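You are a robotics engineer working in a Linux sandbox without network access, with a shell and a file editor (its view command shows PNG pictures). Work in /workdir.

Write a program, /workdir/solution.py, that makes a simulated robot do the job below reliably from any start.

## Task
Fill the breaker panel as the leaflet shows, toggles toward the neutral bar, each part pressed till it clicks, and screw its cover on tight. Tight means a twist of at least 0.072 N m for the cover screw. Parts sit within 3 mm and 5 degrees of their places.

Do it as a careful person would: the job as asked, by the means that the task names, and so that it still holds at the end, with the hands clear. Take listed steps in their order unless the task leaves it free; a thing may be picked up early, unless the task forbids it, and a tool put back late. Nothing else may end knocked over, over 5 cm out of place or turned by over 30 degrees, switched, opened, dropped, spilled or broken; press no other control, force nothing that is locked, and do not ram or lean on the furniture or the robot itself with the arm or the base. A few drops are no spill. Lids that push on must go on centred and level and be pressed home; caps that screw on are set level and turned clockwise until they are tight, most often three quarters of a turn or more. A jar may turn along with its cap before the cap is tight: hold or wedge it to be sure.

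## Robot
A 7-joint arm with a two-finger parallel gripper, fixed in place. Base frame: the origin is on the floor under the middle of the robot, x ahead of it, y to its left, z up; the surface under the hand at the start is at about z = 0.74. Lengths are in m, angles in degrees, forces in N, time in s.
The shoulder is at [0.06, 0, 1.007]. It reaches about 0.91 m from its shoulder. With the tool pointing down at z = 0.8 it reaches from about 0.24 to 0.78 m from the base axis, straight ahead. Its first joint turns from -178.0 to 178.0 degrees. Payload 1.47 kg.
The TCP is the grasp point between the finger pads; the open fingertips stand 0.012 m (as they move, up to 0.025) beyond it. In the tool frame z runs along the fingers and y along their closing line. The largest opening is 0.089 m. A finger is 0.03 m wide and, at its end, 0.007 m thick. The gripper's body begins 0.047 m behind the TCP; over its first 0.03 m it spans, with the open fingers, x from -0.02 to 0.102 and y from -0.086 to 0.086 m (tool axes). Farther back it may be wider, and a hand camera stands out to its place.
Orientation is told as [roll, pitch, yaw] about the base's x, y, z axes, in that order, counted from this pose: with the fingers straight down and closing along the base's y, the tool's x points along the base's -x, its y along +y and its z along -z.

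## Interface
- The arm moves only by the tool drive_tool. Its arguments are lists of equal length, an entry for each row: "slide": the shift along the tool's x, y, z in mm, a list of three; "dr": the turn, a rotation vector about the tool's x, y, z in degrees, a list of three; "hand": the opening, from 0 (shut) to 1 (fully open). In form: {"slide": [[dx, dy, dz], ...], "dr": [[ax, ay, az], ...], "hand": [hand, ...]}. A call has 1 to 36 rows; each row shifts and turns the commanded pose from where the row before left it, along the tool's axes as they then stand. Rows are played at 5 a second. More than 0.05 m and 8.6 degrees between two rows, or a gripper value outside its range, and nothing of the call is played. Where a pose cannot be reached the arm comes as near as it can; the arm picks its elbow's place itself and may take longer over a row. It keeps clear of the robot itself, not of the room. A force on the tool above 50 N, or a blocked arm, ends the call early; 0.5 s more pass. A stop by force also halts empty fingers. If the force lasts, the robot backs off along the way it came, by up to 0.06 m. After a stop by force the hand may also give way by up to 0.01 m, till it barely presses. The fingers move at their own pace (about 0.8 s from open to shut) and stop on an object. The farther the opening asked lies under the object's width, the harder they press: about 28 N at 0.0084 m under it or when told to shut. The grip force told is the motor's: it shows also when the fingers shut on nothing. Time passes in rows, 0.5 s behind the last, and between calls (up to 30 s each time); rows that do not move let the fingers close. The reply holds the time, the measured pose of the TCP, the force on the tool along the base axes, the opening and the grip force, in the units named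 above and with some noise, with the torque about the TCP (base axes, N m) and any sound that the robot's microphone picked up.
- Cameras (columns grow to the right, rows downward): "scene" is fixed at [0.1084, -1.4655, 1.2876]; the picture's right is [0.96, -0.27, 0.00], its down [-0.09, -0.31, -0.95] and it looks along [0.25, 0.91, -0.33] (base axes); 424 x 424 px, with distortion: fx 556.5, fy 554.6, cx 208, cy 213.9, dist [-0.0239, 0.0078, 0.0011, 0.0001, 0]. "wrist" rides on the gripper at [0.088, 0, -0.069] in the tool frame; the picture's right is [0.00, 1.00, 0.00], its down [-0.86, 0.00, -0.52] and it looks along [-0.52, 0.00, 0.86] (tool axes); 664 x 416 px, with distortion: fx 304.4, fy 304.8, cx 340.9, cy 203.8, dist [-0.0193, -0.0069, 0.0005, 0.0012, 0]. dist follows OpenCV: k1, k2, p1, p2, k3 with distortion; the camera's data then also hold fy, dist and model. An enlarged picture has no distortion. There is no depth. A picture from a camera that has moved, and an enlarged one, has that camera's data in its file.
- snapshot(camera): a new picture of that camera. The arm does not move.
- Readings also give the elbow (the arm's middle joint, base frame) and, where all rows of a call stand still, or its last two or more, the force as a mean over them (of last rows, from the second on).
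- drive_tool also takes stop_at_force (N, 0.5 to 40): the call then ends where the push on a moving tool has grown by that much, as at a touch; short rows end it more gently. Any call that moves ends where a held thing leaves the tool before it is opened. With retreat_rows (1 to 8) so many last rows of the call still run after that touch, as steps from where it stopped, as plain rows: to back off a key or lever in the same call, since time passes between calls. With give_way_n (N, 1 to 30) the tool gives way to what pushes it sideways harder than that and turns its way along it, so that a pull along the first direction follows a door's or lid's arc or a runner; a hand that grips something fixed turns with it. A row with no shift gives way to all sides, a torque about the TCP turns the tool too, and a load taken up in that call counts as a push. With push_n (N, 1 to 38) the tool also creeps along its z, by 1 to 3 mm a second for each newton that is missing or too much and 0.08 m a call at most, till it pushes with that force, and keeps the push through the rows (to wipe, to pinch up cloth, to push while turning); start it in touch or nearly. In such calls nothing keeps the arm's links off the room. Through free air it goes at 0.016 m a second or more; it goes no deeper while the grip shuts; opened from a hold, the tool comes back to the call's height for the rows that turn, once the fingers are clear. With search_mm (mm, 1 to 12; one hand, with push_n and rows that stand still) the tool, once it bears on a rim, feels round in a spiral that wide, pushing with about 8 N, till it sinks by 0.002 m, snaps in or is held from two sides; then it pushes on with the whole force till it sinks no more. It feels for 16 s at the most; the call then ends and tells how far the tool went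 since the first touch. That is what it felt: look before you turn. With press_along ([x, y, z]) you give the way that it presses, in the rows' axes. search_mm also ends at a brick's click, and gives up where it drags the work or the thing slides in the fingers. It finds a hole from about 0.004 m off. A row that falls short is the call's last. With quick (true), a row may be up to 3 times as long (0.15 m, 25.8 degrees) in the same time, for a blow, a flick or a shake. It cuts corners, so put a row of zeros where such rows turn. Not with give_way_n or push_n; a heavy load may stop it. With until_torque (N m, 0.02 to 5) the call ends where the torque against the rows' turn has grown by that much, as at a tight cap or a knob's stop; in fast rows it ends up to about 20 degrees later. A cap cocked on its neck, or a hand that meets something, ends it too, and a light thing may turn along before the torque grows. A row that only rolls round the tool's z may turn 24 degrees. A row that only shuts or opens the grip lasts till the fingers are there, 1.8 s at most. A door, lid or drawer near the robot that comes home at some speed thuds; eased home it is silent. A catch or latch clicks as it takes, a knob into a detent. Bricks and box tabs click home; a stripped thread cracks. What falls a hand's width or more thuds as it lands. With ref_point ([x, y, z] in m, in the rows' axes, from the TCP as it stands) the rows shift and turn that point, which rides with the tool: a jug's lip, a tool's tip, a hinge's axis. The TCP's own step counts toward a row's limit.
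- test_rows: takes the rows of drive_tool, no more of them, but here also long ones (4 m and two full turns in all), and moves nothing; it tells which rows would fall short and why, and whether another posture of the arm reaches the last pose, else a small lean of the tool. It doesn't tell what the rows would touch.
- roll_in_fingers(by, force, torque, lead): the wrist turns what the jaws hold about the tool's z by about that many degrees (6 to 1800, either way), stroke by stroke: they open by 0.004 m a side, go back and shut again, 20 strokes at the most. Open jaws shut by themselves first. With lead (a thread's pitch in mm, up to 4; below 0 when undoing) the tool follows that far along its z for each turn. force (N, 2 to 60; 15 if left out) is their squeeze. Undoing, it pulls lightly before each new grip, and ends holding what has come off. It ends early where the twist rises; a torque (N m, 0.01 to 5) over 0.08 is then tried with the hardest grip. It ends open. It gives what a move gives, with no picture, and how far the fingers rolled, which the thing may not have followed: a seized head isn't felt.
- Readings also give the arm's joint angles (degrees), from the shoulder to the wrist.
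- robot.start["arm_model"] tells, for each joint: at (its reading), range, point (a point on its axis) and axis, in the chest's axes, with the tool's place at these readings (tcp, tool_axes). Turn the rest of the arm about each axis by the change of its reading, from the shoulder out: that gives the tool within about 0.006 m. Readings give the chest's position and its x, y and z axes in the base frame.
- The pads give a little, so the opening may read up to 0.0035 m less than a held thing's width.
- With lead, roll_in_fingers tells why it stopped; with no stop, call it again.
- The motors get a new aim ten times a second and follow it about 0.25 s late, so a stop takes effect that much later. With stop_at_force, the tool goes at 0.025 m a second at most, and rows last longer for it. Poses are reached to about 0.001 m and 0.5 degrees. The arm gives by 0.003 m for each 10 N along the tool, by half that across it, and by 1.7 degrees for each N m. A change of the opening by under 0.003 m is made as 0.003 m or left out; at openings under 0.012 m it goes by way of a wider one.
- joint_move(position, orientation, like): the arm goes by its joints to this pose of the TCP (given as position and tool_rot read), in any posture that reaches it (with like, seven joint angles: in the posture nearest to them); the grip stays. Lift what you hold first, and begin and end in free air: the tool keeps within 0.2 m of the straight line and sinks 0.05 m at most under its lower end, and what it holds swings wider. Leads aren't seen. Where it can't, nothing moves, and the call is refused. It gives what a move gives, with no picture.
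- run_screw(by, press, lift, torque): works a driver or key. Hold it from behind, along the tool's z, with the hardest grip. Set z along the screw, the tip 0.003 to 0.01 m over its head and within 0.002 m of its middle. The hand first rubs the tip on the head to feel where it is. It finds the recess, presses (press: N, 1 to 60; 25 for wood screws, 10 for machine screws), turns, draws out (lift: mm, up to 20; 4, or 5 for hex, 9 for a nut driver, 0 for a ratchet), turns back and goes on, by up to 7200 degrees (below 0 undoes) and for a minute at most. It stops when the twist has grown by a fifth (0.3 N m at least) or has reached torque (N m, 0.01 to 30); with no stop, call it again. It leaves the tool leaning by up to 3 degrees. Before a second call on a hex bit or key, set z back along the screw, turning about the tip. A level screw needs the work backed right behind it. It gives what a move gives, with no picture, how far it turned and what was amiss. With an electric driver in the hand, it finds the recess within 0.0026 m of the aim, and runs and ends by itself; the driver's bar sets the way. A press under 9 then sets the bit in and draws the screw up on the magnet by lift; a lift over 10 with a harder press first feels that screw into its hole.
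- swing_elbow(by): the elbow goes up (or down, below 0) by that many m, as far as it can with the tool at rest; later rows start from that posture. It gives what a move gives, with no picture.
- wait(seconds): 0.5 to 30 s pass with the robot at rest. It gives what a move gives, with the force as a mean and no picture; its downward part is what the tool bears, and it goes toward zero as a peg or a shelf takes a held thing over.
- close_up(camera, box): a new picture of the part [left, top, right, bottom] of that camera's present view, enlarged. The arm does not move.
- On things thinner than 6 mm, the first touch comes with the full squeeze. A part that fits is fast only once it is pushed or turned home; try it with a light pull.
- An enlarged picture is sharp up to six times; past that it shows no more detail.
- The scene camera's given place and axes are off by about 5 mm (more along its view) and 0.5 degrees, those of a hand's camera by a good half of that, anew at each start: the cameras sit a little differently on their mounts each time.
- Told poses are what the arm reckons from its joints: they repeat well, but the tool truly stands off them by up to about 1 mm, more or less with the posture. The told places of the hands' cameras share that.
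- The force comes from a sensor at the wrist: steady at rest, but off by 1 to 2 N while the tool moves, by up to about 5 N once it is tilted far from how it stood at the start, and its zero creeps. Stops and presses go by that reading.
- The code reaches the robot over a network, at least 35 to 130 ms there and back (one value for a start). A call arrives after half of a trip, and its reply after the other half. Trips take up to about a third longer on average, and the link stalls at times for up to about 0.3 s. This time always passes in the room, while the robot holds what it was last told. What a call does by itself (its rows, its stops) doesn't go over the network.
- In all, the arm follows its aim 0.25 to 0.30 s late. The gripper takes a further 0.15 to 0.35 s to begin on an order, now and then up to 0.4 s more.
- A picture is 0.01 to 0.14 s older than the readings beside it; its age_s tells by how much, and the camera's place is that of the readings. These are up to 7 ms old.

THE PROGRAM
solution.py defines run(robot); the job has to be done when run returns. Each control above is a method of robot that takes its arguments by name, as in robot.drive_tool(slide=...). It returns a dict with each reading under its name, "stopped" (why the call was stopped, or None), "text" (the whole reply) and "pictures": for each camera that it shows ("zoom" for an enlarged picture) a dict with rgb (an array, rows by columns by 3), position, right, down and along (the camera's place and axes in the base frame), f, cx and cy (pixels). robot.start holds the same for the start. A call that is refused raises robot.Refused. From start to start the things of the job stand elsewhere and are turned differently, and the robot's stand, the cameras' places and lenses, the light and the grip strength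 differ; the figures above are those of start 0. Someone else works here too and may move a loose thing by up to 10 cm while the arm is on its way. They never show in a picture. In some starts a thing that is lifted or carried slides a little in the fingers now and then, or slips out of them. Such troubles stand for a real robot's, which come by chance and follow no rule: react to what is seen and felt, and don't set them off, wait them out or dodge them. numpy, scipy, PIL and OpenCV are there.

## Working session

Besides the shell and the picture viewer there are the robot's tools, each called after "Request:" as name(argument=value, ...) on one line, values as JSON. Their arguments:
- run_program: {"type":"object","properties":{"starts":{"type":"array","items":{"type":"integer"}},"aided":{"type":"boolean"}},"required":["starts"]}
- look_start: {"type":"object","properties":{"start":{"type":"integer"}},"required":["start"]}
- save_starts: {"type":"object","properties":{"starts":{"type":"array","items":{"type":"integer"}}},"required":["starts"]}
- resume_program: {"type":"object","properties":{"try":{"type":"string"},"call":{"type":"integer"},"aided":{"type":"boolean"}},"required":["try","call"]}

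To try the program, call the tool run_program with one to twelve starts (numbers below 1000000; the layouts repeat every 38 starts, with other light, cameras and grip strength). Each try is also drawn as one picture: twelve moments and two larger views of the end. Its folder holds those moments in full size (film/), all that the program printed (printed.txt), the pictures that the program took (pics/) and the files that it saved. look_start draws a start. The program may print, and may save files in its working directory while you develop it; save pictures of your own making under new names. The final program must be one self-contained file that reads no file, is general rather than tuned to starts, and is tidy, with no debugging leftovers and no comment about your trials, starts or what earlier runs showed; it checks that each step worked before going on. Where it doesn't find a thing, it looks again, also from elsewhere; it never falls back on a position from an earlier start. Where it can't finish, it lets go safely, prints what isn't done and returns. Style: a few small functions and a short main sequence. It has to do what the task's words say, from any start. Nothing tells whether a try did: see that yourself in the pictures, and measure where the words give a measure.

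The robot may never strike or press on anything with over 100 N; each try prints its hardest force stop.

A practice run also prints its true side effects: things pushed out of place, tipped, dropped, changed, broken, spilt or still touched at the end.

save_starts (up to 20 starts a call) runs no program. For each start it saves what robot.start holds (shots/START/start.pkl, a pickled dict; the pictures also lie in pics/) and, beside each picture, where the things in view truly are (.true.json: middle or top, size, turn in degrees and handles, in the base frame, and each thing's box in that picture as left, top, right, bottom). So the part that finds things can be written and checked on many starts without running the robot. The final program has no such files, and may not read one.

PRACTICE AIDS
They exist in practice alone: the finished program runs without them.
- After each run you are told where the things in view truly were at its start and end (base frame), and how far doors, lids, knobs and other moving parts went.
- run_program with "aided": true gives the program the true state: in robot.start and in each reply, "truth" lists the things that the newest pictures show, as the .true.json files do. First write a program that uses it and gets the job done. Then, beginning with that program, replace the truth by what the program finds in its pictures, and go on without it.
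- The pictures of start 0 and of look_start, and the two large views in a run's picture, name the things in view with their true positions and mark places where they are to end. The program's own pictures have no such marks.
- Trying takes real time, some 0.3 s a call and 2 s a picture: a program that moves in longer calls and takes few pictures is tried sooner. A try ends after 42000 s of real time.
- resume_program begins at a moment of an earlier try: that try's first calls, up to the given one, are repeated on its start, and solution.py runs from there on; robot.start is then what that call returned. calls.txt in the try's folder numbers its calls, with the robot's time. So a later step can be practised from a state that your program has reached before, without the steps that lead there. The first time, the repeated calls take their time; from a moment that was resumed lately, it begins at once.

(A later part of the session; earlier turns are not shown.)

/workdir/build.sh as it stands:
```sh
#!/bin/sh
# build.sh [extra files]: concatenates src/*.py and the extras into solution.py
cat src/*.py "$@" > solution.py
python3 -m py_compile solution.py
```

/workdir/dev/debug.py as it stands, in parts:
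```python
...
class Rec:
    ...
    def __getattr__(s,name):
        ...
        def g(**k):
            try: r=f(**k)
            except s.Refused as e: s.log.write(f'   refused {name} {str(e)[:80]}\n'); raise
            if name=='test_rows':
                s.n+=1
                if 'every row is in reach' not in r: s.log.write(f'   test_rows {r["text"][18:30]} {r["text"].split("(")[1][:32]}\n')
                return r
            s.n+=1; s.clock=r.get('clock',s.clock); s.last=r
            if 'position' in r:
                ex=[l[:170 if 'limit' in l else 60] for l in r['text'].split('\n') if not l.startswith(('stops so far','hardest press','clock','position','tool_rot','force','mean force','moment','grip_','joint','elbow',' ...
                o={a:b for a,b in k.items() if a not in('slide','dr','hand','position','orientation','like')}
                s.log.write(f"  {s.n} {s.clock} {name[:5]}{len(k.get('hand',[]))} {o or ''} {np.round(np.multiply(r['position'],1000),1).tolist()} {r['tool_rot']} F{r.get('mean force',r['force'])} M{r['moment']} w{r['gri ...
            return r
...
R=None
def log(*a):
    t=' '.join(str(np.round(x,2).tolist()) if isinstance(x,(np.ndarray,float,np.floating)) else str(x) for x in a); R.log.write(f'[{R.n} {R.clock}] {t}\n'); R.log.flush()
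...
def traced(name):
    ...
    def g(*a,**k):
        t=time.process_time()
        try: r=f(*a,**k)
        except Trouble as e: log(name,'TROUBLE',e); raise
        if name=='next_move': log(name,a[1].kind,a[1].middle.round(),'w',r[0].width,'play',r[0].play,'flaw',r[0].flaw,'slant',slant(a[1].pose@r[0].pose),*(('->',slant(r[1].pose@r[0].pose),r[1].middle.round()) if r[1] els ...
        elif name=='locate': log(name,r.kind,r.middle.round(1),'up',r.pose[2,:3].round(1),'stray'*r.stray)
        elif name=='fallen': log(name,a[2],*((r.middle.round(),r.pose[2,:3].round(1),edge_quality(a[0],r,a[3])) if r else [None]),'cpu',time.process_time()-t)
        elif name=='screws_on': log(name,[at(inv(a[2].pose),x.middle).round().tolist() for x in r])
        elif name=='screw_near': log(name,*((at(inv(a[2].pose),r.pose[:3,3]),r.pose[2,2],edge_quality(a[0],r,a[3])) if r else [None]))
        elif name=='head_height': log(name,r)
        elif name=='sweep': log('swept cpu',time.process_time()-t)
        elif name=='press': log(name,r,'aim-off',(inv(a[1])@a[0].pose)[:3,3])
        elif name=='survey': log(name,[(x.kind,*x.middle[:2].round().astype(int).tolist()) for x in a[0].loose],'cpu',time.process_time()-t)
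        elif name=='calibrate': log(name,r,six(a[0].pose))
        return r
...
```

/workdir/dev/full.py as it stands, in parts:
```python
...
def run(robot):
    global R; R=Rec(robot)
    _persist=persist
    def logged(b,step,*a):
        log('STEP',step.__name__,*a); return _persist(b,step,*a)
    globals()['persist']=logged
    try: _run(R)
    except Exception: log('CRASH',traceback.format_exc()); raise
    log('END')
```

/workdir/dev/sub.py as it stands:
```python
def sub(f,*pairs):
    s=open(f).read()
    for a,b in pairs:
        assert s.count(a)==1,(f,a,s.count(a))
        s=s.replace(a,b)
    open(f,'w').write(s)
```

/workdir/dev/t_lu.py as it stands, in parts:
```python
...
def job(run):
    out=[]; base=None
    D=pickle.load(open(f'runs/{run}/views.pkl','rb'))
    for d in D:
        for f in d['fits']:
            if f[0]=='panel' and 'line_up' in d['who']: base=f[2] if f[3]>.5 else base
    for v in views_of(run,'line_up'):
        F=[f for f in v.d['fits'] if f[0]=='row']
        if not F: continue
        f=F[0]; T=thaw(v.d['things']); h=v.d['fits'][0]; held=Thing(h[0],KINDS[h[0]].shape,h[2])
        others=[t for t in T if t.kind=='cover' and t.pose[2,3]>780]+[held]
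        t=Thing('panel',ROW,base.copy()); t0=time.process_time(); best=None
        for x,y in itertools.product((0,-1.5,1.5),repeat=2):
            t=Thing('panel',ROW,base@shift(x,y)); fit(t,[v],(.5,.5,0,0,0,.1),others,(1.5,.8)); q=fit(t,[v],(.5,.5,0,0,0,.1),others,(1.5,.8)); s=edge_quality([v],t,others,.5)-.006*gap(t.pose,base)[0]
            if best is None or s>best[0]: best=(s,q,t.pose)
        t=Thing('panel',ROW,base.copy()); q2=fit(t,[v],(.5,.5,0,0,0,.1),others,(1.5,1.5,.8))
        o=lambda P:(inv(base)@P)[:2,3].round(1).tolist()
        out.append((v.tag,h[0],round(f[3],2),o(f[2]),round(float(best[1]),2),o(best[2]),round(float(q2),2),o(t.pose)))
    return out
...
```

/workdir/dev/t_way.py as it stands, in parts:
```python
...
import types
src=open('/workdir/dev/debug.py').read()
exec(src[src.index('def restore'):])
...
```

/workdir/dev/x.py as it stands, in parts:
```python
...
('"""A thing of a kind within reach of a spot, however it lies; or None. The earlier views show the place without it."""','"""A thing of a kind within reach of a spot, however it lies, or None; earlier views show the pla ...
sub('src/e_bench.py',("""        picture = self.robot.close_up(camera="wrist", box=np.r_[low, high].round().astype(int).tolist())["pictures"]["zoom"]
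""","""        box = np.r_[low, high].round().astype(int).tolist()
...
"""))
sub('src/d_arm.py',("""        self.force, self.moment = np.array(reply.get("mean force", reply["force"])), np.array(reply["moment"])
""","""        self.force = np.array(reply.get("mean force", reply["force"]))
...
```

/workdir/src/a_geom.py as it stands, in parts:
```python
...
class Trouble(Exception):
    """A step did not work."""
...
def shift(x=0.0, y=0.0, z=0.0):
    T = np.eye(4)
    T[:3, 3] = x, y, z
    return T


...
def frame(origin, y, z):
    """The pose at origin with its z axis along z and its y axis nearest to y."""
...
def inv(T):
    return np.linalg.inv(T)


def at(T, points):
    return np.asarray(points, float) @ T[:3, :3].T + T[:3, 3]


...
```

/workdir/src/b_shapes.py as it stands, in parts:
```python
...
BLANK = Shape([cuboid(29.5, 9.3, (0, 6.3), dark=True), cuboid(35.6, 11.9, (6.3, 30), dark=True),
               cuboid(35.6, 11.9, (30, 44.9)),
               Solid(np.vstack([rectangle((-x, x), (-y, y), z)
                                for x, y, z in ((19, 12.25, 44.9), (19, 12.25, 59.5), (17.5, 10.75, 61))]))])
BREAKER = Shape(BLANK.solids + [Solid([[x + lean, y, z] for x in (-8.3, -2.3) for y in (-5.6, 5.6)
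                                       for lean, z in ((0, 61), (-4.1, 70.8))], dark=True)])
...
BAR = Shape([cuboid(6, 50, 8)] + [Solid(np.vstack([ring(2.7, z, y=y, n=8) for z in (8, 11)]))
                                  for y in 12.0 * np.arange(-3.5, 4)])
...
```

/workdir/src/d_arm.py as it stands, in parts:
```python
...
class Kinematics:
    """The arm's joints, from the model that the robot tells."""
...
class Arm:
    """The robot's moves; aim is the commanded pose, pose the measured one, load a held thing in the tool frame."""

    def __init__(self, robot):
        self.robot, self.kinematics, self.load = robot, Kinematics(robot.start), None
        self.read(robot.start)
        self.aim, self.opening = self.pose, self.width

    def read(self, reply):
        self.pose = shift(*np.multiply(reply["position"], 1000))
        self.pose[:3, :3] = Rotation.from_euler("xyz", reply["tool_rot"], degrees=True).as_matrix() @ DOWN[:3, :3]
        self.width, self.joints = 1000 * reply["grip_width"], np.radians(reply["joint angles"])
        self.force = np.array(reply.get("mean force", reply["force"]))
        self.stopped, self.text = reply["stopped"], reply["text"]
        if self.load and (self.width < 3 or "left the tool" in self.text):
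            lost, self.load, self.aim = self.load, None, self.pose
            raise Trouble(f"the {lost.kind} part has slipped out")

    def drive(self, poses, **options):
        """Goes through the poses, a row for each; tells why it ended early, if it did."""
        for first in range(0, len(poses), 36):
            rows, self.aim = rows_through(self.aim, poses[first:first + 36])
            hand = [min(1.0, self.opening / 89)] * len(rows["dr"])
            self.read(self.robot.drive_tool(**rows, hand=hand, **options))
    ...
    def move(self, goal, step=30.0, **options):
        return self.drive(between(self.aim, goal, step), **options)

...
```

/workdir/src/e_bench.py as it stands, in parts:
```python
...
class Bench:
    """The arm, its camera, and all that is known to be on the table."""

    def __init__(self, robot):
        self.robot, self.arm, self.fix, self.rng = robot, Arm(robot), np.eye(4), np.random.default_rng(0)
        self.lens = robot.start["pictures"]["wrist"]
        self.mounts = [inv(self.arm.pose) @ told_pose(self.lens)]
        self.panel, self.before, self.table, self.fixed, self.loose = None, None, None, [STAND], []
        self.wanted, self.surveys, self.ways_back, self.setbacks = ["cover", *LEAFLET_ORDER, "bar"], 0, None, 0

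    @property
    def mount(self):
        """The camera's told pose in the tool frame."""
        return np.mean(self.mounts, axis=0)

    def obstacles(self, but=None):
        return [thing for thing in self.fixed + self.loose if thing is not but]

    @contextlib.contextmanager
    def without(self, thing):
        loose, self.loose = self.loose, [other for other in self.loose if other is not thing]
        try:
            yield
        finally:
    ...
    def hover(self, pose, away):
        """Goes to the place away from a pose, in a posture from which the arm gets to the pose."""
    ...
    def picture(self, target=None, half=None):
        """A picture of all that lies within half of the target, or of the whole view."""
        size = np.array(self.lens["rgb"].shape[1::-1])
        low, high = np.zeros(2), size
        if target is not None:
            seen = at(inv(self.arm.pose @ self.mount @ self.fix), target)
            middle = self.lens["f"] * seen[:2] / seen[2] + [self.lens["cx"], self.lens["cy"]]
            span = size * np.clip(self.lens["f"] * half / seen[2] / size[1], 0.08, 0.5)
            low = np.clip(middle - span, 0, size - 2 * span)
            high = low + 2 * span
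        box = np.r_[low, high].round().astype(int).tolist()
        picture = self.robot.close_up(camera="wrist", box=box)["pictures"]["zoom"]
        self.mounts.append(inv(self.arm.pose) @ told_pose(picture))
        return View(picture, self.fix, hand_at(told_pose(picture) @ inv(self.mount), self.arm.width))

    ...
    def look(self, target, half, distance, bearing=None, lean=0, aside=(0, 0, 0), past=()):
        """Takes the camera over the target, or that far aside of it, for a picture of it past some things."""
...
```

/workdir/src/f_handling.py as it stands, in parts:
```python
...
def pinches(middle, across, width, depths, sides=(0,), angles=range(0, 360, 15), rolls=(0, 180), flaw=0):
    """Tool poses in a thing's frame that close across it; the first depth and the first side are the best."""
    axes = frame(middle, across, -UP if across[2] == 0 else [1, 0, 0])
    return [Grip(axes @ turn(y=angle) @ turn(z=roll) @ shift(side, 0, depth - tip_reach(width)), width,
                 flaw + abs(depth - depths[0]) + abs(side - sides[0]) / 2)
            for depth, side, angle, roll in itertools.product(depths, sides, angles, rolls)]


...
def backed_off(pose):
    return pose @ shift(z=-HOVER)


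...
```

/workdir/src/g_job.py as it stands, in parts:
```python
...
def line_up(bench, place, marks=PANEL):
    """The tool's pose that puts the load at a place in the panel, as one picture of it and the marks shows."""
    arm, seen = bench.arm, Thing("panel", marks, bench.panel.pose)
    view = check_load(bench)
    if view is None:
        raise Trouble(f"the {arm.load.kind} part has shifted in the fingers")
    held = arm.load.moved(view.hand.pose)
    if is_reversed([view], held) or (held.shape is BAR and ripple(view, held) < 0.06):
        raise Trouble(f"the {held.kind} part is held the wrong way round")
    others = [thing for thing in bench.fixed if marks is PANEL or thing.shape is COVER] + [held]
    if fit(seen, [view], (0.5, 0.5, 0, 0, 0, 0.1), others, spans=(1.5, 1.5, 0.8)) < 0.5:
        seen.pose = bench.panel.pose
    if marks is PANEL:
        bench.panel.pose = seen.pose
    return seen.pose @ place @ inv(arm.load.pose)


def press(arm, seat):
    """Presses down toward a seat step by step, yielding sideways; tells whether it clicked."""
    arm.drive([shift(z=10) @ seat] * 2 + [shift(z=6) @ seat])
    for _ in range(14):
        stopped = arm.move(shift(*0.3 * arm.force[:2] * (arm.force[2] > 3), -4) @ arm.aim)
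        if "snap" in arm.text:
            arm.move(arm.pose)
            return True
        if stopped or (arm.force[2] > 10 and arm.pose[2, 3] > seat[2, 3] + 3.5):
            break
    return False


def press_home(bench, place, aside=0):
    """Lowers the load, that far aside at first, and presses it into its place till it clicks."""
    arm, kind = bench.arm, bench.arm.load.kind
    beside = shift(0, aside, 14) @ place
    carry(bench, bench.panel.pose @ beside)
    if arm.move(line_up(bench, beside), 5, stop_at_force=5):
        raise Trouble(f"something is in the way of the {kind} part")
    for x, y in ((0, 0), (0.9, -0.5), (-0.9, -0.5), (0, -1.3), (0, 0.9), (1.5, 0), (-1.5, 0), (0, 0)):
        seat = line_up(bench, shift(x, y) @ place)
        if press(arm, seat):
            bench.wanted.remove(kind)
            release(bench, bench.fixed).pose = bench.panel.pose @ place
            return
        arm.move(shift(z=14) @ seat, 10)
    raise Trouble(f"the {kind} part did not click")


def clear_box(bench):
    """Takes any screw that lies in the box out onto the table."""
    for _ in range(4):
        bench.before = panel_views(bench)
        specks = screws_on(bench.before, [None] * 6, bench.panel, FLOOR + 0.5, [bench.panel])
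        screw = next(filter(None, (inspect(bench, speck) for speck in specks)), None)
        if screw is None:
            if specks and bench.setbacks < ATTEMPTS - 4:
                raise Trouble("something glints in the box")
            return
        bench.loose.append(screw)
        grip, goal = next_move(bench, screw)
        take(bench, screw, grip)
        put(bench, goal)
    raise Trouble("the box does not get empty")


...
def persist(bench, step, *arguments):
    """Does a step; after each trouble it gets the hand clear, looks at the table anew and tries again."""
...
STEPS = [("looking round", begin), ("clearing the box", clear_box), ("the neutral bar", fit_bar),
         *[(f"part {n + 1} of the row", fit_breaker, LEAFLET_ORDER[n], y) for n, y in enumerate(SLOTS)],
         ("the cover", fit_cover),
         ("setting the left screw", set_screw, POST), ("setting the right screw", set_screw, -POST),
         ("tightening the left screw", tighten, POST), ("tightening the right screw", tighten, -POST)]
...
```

```bash
cd /workdir && python3 - <<'E'
exec(open('dev/sub.py').read())
sub('src/d_arm.py',('''    """The robot's moves; aim is the commanded pose, pose the measured one, load a held thing in the tool frame."""

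    def __init__(self, robot):
        self.robot, self.kinematics, self.load = robot, Kinematics(robot.start), None
        self.read(robot.start)
        self.aim, self.opening = self.pose, self.width

    def read(self, reply):
''','''    """The robot's moves; aim is the commanded pose, pose the measured one, load a held thing in the tool frame."""

    def __init__(self, robot):
        self.robot, self.kinematics, self.load, self.clicks = robot, Kinematics(robot.start), None, 0
        self.read(robot.start)
        self.aim, self.opening = self.pose, self.width

    def listen(self, reply):
        """Counts the parts that are latched: one snaps as it takes, and pops as it comes loose."""
        sounds = "".join(line for line in reply["text"].splitlines() if line.startswith("heard"))
        self.clicks += sounds.count("snap") - sounds.count("pop")
        return reply

    def read(self, reply):
'''),('''        self.stopped, self.text = reply["stopped"], reply["text"]
''','''        self.stopped, self.text = reply["stopped"], self.listen(reply)["text"]
'''))
sub('src/e_bench.py',('''        picture = self.robot.close_up(camera="wrist", box=box)["pictures"]["zoom"]
''','''        picture = self.arm.listen(self.robot.close_up(camera="wrist", box=box))["pictures"]["zoom"]
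'''),('''    def obstacles(self, but=None):
''','''    @property
    def fitted(self):
        return [thing for thing in self.fixed if thing.shape in (BAR, BREAKER, BLANK)]

    def obstacles(self, but=None):
'''))
sub('src/g_job.py',('''def press(arm, seat):
    """Presses down toward a seat step by step, yielding sideways; tells whether it clicked."""
''','''def press(arm, seat, clicks):
    """Presses down toward a seat step by step, yielding sideways; tells whether the load clicked.

    A neighbour that is nudged loose snaps back too, so the click counts only if all are there, or at full depth.
    """
'''),('''        if "snap" in arm.text:
''','''        if "snap" in arm.text and (arm.clicks >= clicks or arm.pose[2, 3] < seat[2, 3] + 1.1):
'''),('''        if press(arm, seat):
''','''        if press(arm, seat, len(bench.fitted) + 1):
'''),('''def clear_box(bench):
''','''def press_row(bench):
    """Presses on the shoulders of the row's parts, one after the other, as long as one of them is not latched."""
    arm, grip = bench.arm, pinches([0, 0, 44.9], [1, 0, 0], 46, [0], angles=[0], rolls=[180])[0]
    for part in bench.fitted[1:]:
        if arm.clicks < len(bench.fitted):
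            pose = part.pose @ grip.pose
            arm.grip(grip.width)
            bench.hover(pose, backed_off)
            if arm.move(shift(z=6) @ pose, 5, stop_at_force=5):
                raise Trouble(f"something is in the way to the {part.kind} part")
            arm.move(shift(z=-3) @ pose, 1, stop_at_force=5)
            arm.move(shift(z=-18) @ pose, 1, stop_at_force=38)
            arm.move(backed_off(pose), 10)


def clear_box(bench):
'''),('''         ("the cover", fit_cover),
''','''         ("pressing the row home", press_row), ("the cover", fit_cover),
'''),("spans=(1.5, 1.5, 0.8)) < 0.5","spans=(1.5, 0.8)) < 0.5"))
sub('dev/debug.py',("elif name=='press': log(name,r,'aim-off',(inv(a[1])@a[0].pose)[:3,3])","elif name=='press': log(name,r,'aim-off',(inv(a[1])@a[0].pose)[:3,3],'clicks',a[0].clicks,a[2])"),
("            s.n+=1; s.clock=r.get('clock',s.clock); s.last=r\n","            s.n+=1; s.clock=r.get('clock',s.clock); s.last=r\n            if 'position' not in r and 'heard' in r['text']: s.log.write(f'   {name} '+str([l for l in r['text'].split('\\n') if 'heard' in l])+'\\n')\n"))
sub('dev/full.py',("    log('END')","    log('END','clicks',R.bench.arm.clicks); print('clicks',R.bench.arm.clicks)"),("        log('STEP'","        R.bench=b; log('STEP'"))
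sub('dev/t_lu.py',("(1.5,1.5,.8))","(1.5,.8))"))
E
cat > dev/m15.py <<'E'
def run(robot):
    global R,press; R=Rec(robot); b=Bench(R); real=press
    def early(arm,seat,clicks):
        arm.drive([shift(z=10) @ seat] * 2 + [shift(z=6) @ seat])
        for _ in range(6):
            arm.move(shift(*0.3 * arm.force[:2] * (arm.force[2] > 3), -2) @ arm.aim)
            if arm.force[2]>3: break
        arm.move(arm.pose); log('EARLY',arm.pose[2,3]-seat[2,3],arm.clicks); return arm.pose[2,3]<seat[2,3]+3
    for step in STEPS[:6]:
        press=early if step is STEPS[4] else real
        log('STEP',step[0]); persist(b,*step[1:])
    log('ROW',b.arm.clicks); persist(b,press_row); log('DONE',b.arm.clicks); print('clicks',b.arm.clicks)
    b.look(at(b.panel.pose,[0,0,40]),150,300)
E
./build.sh dev/debug.py dev/m15.py; OMP_NUM_THREADS=1 timeout 570 python3 dev/t_lu.py 059 054 052
```

```text
cover 54 q old [0.73000002 0.74000001 0.79250002 0.82999998] refit [0.72   0.7365 0.7925 0.83  ] diff [0.  0.1 0.2 0.8]
screw 106 q old [0.56       0.6675     0.89999998 0.93000001] refit [0.83 0.86 0.9  0.93] diff [0.  0.1 0.2 0.9]
059_start159:461 screw 0.9 [0.5, -0.4] 0.9 [0.5, -0.4] 0.9 [-0.3, -0.4]
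059_start194:1024 screw 0.56 [-0.1, -3.3] 0.9 [-0.1, 1.1] 0.88 [-0.2, 0.2]
059_start202:630 screw 0.9 [-0.5, -0.8] 0.9 [-0.5, -0.8] 0.91 [0.1, -0.8]
054_start155:426 screw 0.88 [0.9, -0.8] 0.87 [1.2, -0.9] 0.83 [0.5, -0.8]
054_start155:428 screw 0.9 [0.9, -1.0] 0.9 [0.9, -1.0] 0.86 [0.2, -1.0]
054_start157:374 cover 0.75 [0.0, 1.1] 0.76 [0.0, 1.0] 0.72 [0.1, 0.2]
052_start58:478 screw 0.84 [0.2, 0.2] 0.86 [0.3, 0.3] 0.84 [-0.3, 0.1]
```

Request:
run_program(starts=[191,199,208,210])

```text
start 191: the program ran to its end; ended at 403 s after 205 calls; force stops 0; side effects: none; picture: runs/061_start191/film.png
truly, at the start (base frame, m): panel cover middle [0.2, 0.489, 0.75], turned -12.0 degrees; fifteen amp breaker middle [0.86, 0.024, 0.752], turned -24.0 degrees; twenty amp breaker middle [0.673, 0.122, 0.752], turned 129.0 degrees; thirty amp breaker middle [0.554, 0.055, 0.752], turned 17.0 degrees; blank filler middle [0.759, -0.076, 0.752], turned 90.0 degrees; twenty amp breaker middle [0.732, -0.13, 0.752], turned -110.0 degrees; fifteen amp breaker middle [0.422, 0.141, 0.752], turned 152.0 degrees; twenty amp breaker middle [0.742, 0.303, 0.752], turned 89.0 degrees; neutral bar middle [0.4, 0.666, 0.746], turned -92.0 degrees; cover screw middle [0.571, 0.145, 0.744], turned -149.0 degrees; cover screw middle [0.677, 0.087, 0.744], turned 24.0 degrees
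truly, at the end (base frame, m): panel cover middle [0.2, 0.489, 0.75], turned -12.0 degrees; fifteen amp breaker middle [0.86, 0.024, 0.752], turned -24.0 degrees; twenty amp breaker middle [0.47, 0.358, 0.782], turned -45.0 degrees; thirty amp breaker middle [0.488, 0.34, 0.782], turned -45.0 degrees; blank filler middle [0.759, -0.076, 0.752], turned 90.0 degrees; twenty amp breaker middle [0.732, -0.13, 0.752], turned -110.0 degrees; fifteen amp breaker middle [0.452, 0.376, 0.782], turned -45.0 degrees; twenty amp breaker middle [0.742, 0.303, 0.752], turned 89.0 degrees; neutral bar middle [0.45, 0.266, 0.768], turned -45.0 degrees; cover screw middle [0.571, 0.145, 0.744], turned -149.0 degrees; cover screw middle [0.677, 0.082, 0.743], turned -78.0 degrees; breaker panel leaflet middle [0.737, 0.54, 0.873], turned -45.0 degrees; cross screwdriver middle [0.756, 0.166, 0.755], turned -44.0 degrees
clicks 4

start 199: the program ran to its end; ended at 440 s after 212 calls; force stops 0; side effects: none; picture: runs/061_start199/film.png
truly, at the start (base frame, m): panel cover middle [0.453, 0.23, 0.75], turned -179.0 degrees; fifteen amp breaker middle [0.624, -0.488, 0.752], turned 89.0 degrees; twenty amp breaker middle [0.347, 0.041, 0.752], turned 47.0 degrees; thirty amp breaker middle [0.401, -0.44, 0.752], turned 23.0 degrees; blank filler middle [0.493, -0.224, 0.77], turned -93.0 degrees; twenty amp breaker middle [0.334, -0.432, 0.752], turned 103.0 degrees; fifteen amp breaker middle [0.33, -0.081, 0.752], turned 108.0 degrees; twenty amp breaker middle [0.671, -0.021, 0.752], turned -144.0 degrees; neutral bar middle [0.656, 0.196, 0.746], turned -163.0 degrees; cover screw middle [0.659, -0.231, 0.744], turned -164.0 degrees; cover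 screw middle [0.352, -0.196, 0.743], turned -169.0 degrees; cross screwdriver middle [0.596, -0.289, 0.755], turned -86.0 degrees
truly, at the end (base frame, m): panel cover middle [0.453, 0.23, 0.75], turned -179.0 degrees; fifteen amp breaker middle [0.624, -0.488, 0.752], turned 89.0 degrees; twenty amp breaker middle [0.535, 0.021, 0.782], turned -90.0 degrees; thirty amp breaker middle [0.535, -0.005, 0.782], turned -90.0 degrees; blank filler middle [0.493, -0.224, 0.77], turned -93.0 degrees; twenty amp breaker middle [0.334, -0.432, 0.752], turned 103.0 degrees; fifteen amp breaker middle [0.535, 0.046, 0.782], turned -90.0 degrees; twenty amp breaker middle [0.671, -0.021, 0.752], turned -144.0 degrees; neutral bar middle [0.457, -0.03, 0.768], turned 90.0 degrees; cover screw middle [0.352, -0.196, 0.743], turned -169.0 degrees; breaker panel leaflet middle [0.843, -0.093, 0.873], turned -94.0 degrees; cross screwdriver middle [0.596, -0.289, 0.755], turned -86.0 degrees
clicks 4

start 208: the program ran to its end; ended at 831 s after 381 calls; force stops 0; side effects: none; picture: runs/061_start208/film.png
truly, at the start (base frame, m): panel cover middle [0.392, 0.247, 0.75], turned -101.0 degrees; fifteen amp breaker middle [0.607, -0.169, 0.752], turned -50.0 degrees; twenty amp breaker middle [0.294, -0.029, 0.752], turned 86.0 degrees; thirty amp breaker middle [0.298, -0.168, 0.752], turned 61.0 degrees; blank filler middle [0.288, -0.562, 0.752], turned 28.0 degrees; twenty amp breaker middle [0.611, -0.551, 0.752], turned -25.0 degrees; fifteen amp breaker middle [0.296, -0.439, 0.752], turned -5.0 degrees; twenty amp breaker middle [0.333, -0.299, 0.752], turned 101.0 degrees; neutral bar middle [0.594, 0.1, 0.746], turned 36.0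 degrees; cover screw middle [0.395, -0.245, 0.743], turned 157.0 degrees; breaker panel leaflet middle [0.781, -0.09, 0.873], turned -91.0 degrees; cross screwdriver middle [0.539, -0.351, 0.755], turned -67.0 degrees
truly, at the end (base frame, m): panel cover middle [0.392, 0.247, 0.75], turned -101.0 degrees; fifteen amp breaker middle [0.607, -0.169, 0.752], turned -50.0 degrees; twenty amp breaker middle [0.485, -0.029, 0.782], turned -90.0 degrees; thirty amp breaker middle [0.485, -0.055, 0.782], turned -90.0 degrees; blank filler middle [0.288, -0.562, 0.752], turned 28.0 degrees; twenty amp breaker middle [0.611, -0.551, 0.752], turned -25.0 degrees; fifteen amp breaker middle [0.485, -0.004, 0.782], turned -90.0 degrees; twenty amp breaker middle [0.333, -0.299, 0.752], turned 101.0 degrees; neutral bar middle [0.407, -0.08, 0.768], turned 90.0 degrees; cover screw middle [0.339, -0.372, 0.743], turned -176.0 degrees; breaker panel leaflet middle [0.781, -0.09, 0.873], turned -91.0 degrees; cross screwdriver middle [0.539, -0.351, 0.755], turned -67.0 degrees
Trouble: the fingers missed the bar part.
Trouble: the fingers missed the bar part.
Trouble: the blue part has slipped out.
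Trouble: the green part has slipped out.
clicks 4

start 210: the program ran to its end; ended at 473 s after 233 calls; force stops 0; side effects: none; picture: runs/061_start210/film.png
truly, at the start (base frame, m): panel cover middle [0.393, 0.215, 0.75], turned -17.0 degrees; fifteen amp breaker middle [0.377, -0.598, 0.752], turned -59.0 degrees; twenty amp breaker middle [0.338, -0.462, 0.752], turned -132.0 degrees; thirty amp breaker middle [0.292, -0.164, 0.752], turned 156.0 degrees; blank filler middle [0.587, -0.607, 0.752], turned 128.0 degrees; twenty amp breaker middle [0.363, -0.357, 0.752], turned -96.0 degrees; fifteen amp breaker middle [0.302, -0.284, 0.752], turned 19.0 degrees; twenty amp breaker middle [0.607, -0.246, 0.752], turned 113.0 degrees; neutral bar middle [0.67, 0.147, 0.746], turned -49.0 degrees; cover screw middle [0.41, -0.199, 0.747], turned -118.0 degrees; cover screw middle [0.576, -0.414, 0.744], turned -55.0 degrees; breaker panel leaflet middle [0.783, -0.128, 0.873], turned -92.0 degrees
truly, at the end (base frame, m): panel cover middle [0.393, 0.215, 0.75], turned -17.0 degrees; fifteen amp breaker middle [0.377, -0.598, 0.752], turned -59.0 degrees; twenty amp breaker middle [0.338, -0.462, 0.752], turned -132.0 degrees; thirty amp breaker middle [0.485, -0.105, 0.782], turned -90.0 degrees; blank filler middle [0.587, -0.607, 0.752], turned 128.0 degrees; twenty amp breaker middle [0.485, -0.079, 0.782], turned -90.0 degrees; fifteen amp breaker middle [0.485, -0.054, 0.782], turned -90.0 degrees; twenty amp breaker middle [0.607, -0.246, 0.752], turned 113.0 degrees; neutral bar middle [0.407, -0.13, 0.768], turned -90.0 degrees; cover screw middle [0.576, -0.414, 0.744], turned -55.0 degrees; breaker panel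 leaflet middle [0.783, -0.128, 0.873], turned -92.0 degrees
clicks 4
```

```bash
cd /workdir && for s in 191 199 208 210; do echo == $s; grep -E "EARLY|press True|pop|ROW|DONE|close_up|test_rows \[" runs/061_start$s/log.txt | dev/F 120; sed -n '/ROW/,/DONE/p' runs/061_start$s/log.txt | grep saf -v | grep -E "38\}|heard" | dev/F 150; done
```

```text
== 191
[92 180.4] press True aim-off [0.04, -0.19, -0.46] clicks 1 1
[126 251.1] press True aim-off [0.2, -0.19, 0.22] clicks 2 2
[160 316.8] EARLY 1.88 2
[195 383.1] press True aim-off [0.76, -0.45, -0.56] clicks 3 4
[197 386.3] ROW 3
[203 402.2] DONE 4
  202 400.0 drive20 {'saf': 38} [453.4, 377.0, 814.8] [0.0, 0.0, 135.2] F[0.1, 0.1, 0.6] w50.8 ['heard: snap', 'stopped in row 20
== 199
[90 194.7] press True aim-off [-1.07, 0.39, 0.17] clicks 1 1
[124 262.4] press True aim-off [1.31, -0.13, -0.71] clicks 2 2
[169 354.7] EARLY 1.69 2
[202 418.9] press True aim-off [0.63, -0.11, -0.35] clicks 3 4
[204 421.9] ROW 3
[210 438.0] DONE 4
  209 436.7 drive20 {'saf': 38} [538.6, 47.4, 814.1] [0.3, 0.1, 89.8] F[-6.5, 0.4, 31.5] w47.2 ['heard: snap']
== 208
[175 426.7] press True aim-off [0.27, 0.19, 0.04] clicks 1 1
[238 558.8] press True aim-off [1.34, 0.82, -1.47] clicks 2 2
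[270 635.3] EARLY 3.64 2
[276 641.2] EARLY 4.44 2
[284 648.7] EARLY 1.16 2
[363 811.1] press True aim-off [0.32, 0.4, 0.33] clicks 3 4
[365 814.2] ROW 3
[371 829.3] DONE 4
  370 828.4 drive20 {'saf': 38} [488.7, -2.7, 814.4] [0.5, 0.2, 90.1] F[-6.8, 0.7, 6.8] w43.9 ['heard: snap', 'stopped in row 20
== 210
[122 249.2] press True aim-off [0.75, -0.25, -0.26] clicks 1 1
[157 321.0] press True aim-off [0.19, 0.12, -0.17] clicks 2 2
[190 387.2] EARLY 1.63 2
[223 454.1] press True aim-off [-0.05, 0.29, -0.08] clicks 3 4
[225 457.1] ROW 3
[231 471.0] DONE 4
  230 470.0 drive19 {'saf': 38} [488.2, -53.4, 813.6] [0.6, 0.1, 90.0] F[-7.7, 2.7, 33.1] w48.8 ['heard: snap']
```

```bash
cd /workdir; cat build.sh; wc -l src/*.py; ls runs | tail -20; df -h /workdir | tail -1
```

```text
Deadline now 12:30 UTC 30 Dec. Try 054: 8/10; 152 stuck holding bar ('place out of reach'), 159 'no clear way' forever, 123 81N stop
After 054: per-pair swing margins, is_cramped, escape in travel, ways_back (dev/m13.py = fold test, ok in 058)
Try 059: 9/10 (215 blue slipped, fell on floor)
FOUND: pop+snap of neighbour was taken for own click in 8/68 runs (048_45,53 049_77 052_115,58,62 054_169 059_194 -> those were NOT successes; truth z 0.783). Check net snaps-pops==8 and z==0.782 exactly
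#!/bin/sh
# build.sh [extra files]: concatenates src/*.py and the extras into solution.py
cat src/*.py "$@" > solution.py
python3 -m py_compile solution.py
   109 src/a_geom.py
   235 src/b_shapes.py
   503 src/c_vision.py
    93 src/cc_stray.py
   253 src/d_arm.py
   194 src/e_bench.py
   381 src/f_handling.py
   262 src/g_job.py
  2030 total
054_start98
055_start159
056_start159
057_start159
058_start159
059_start123
059_start152
059_start159
059_start194
059_start198
059_start202
059_start203
059_start204
059_start213
059_start215
060_start215
061_start191
061_start199
061_start208
061_start210
/dev/vda        252G   10G   72G  13% /
```

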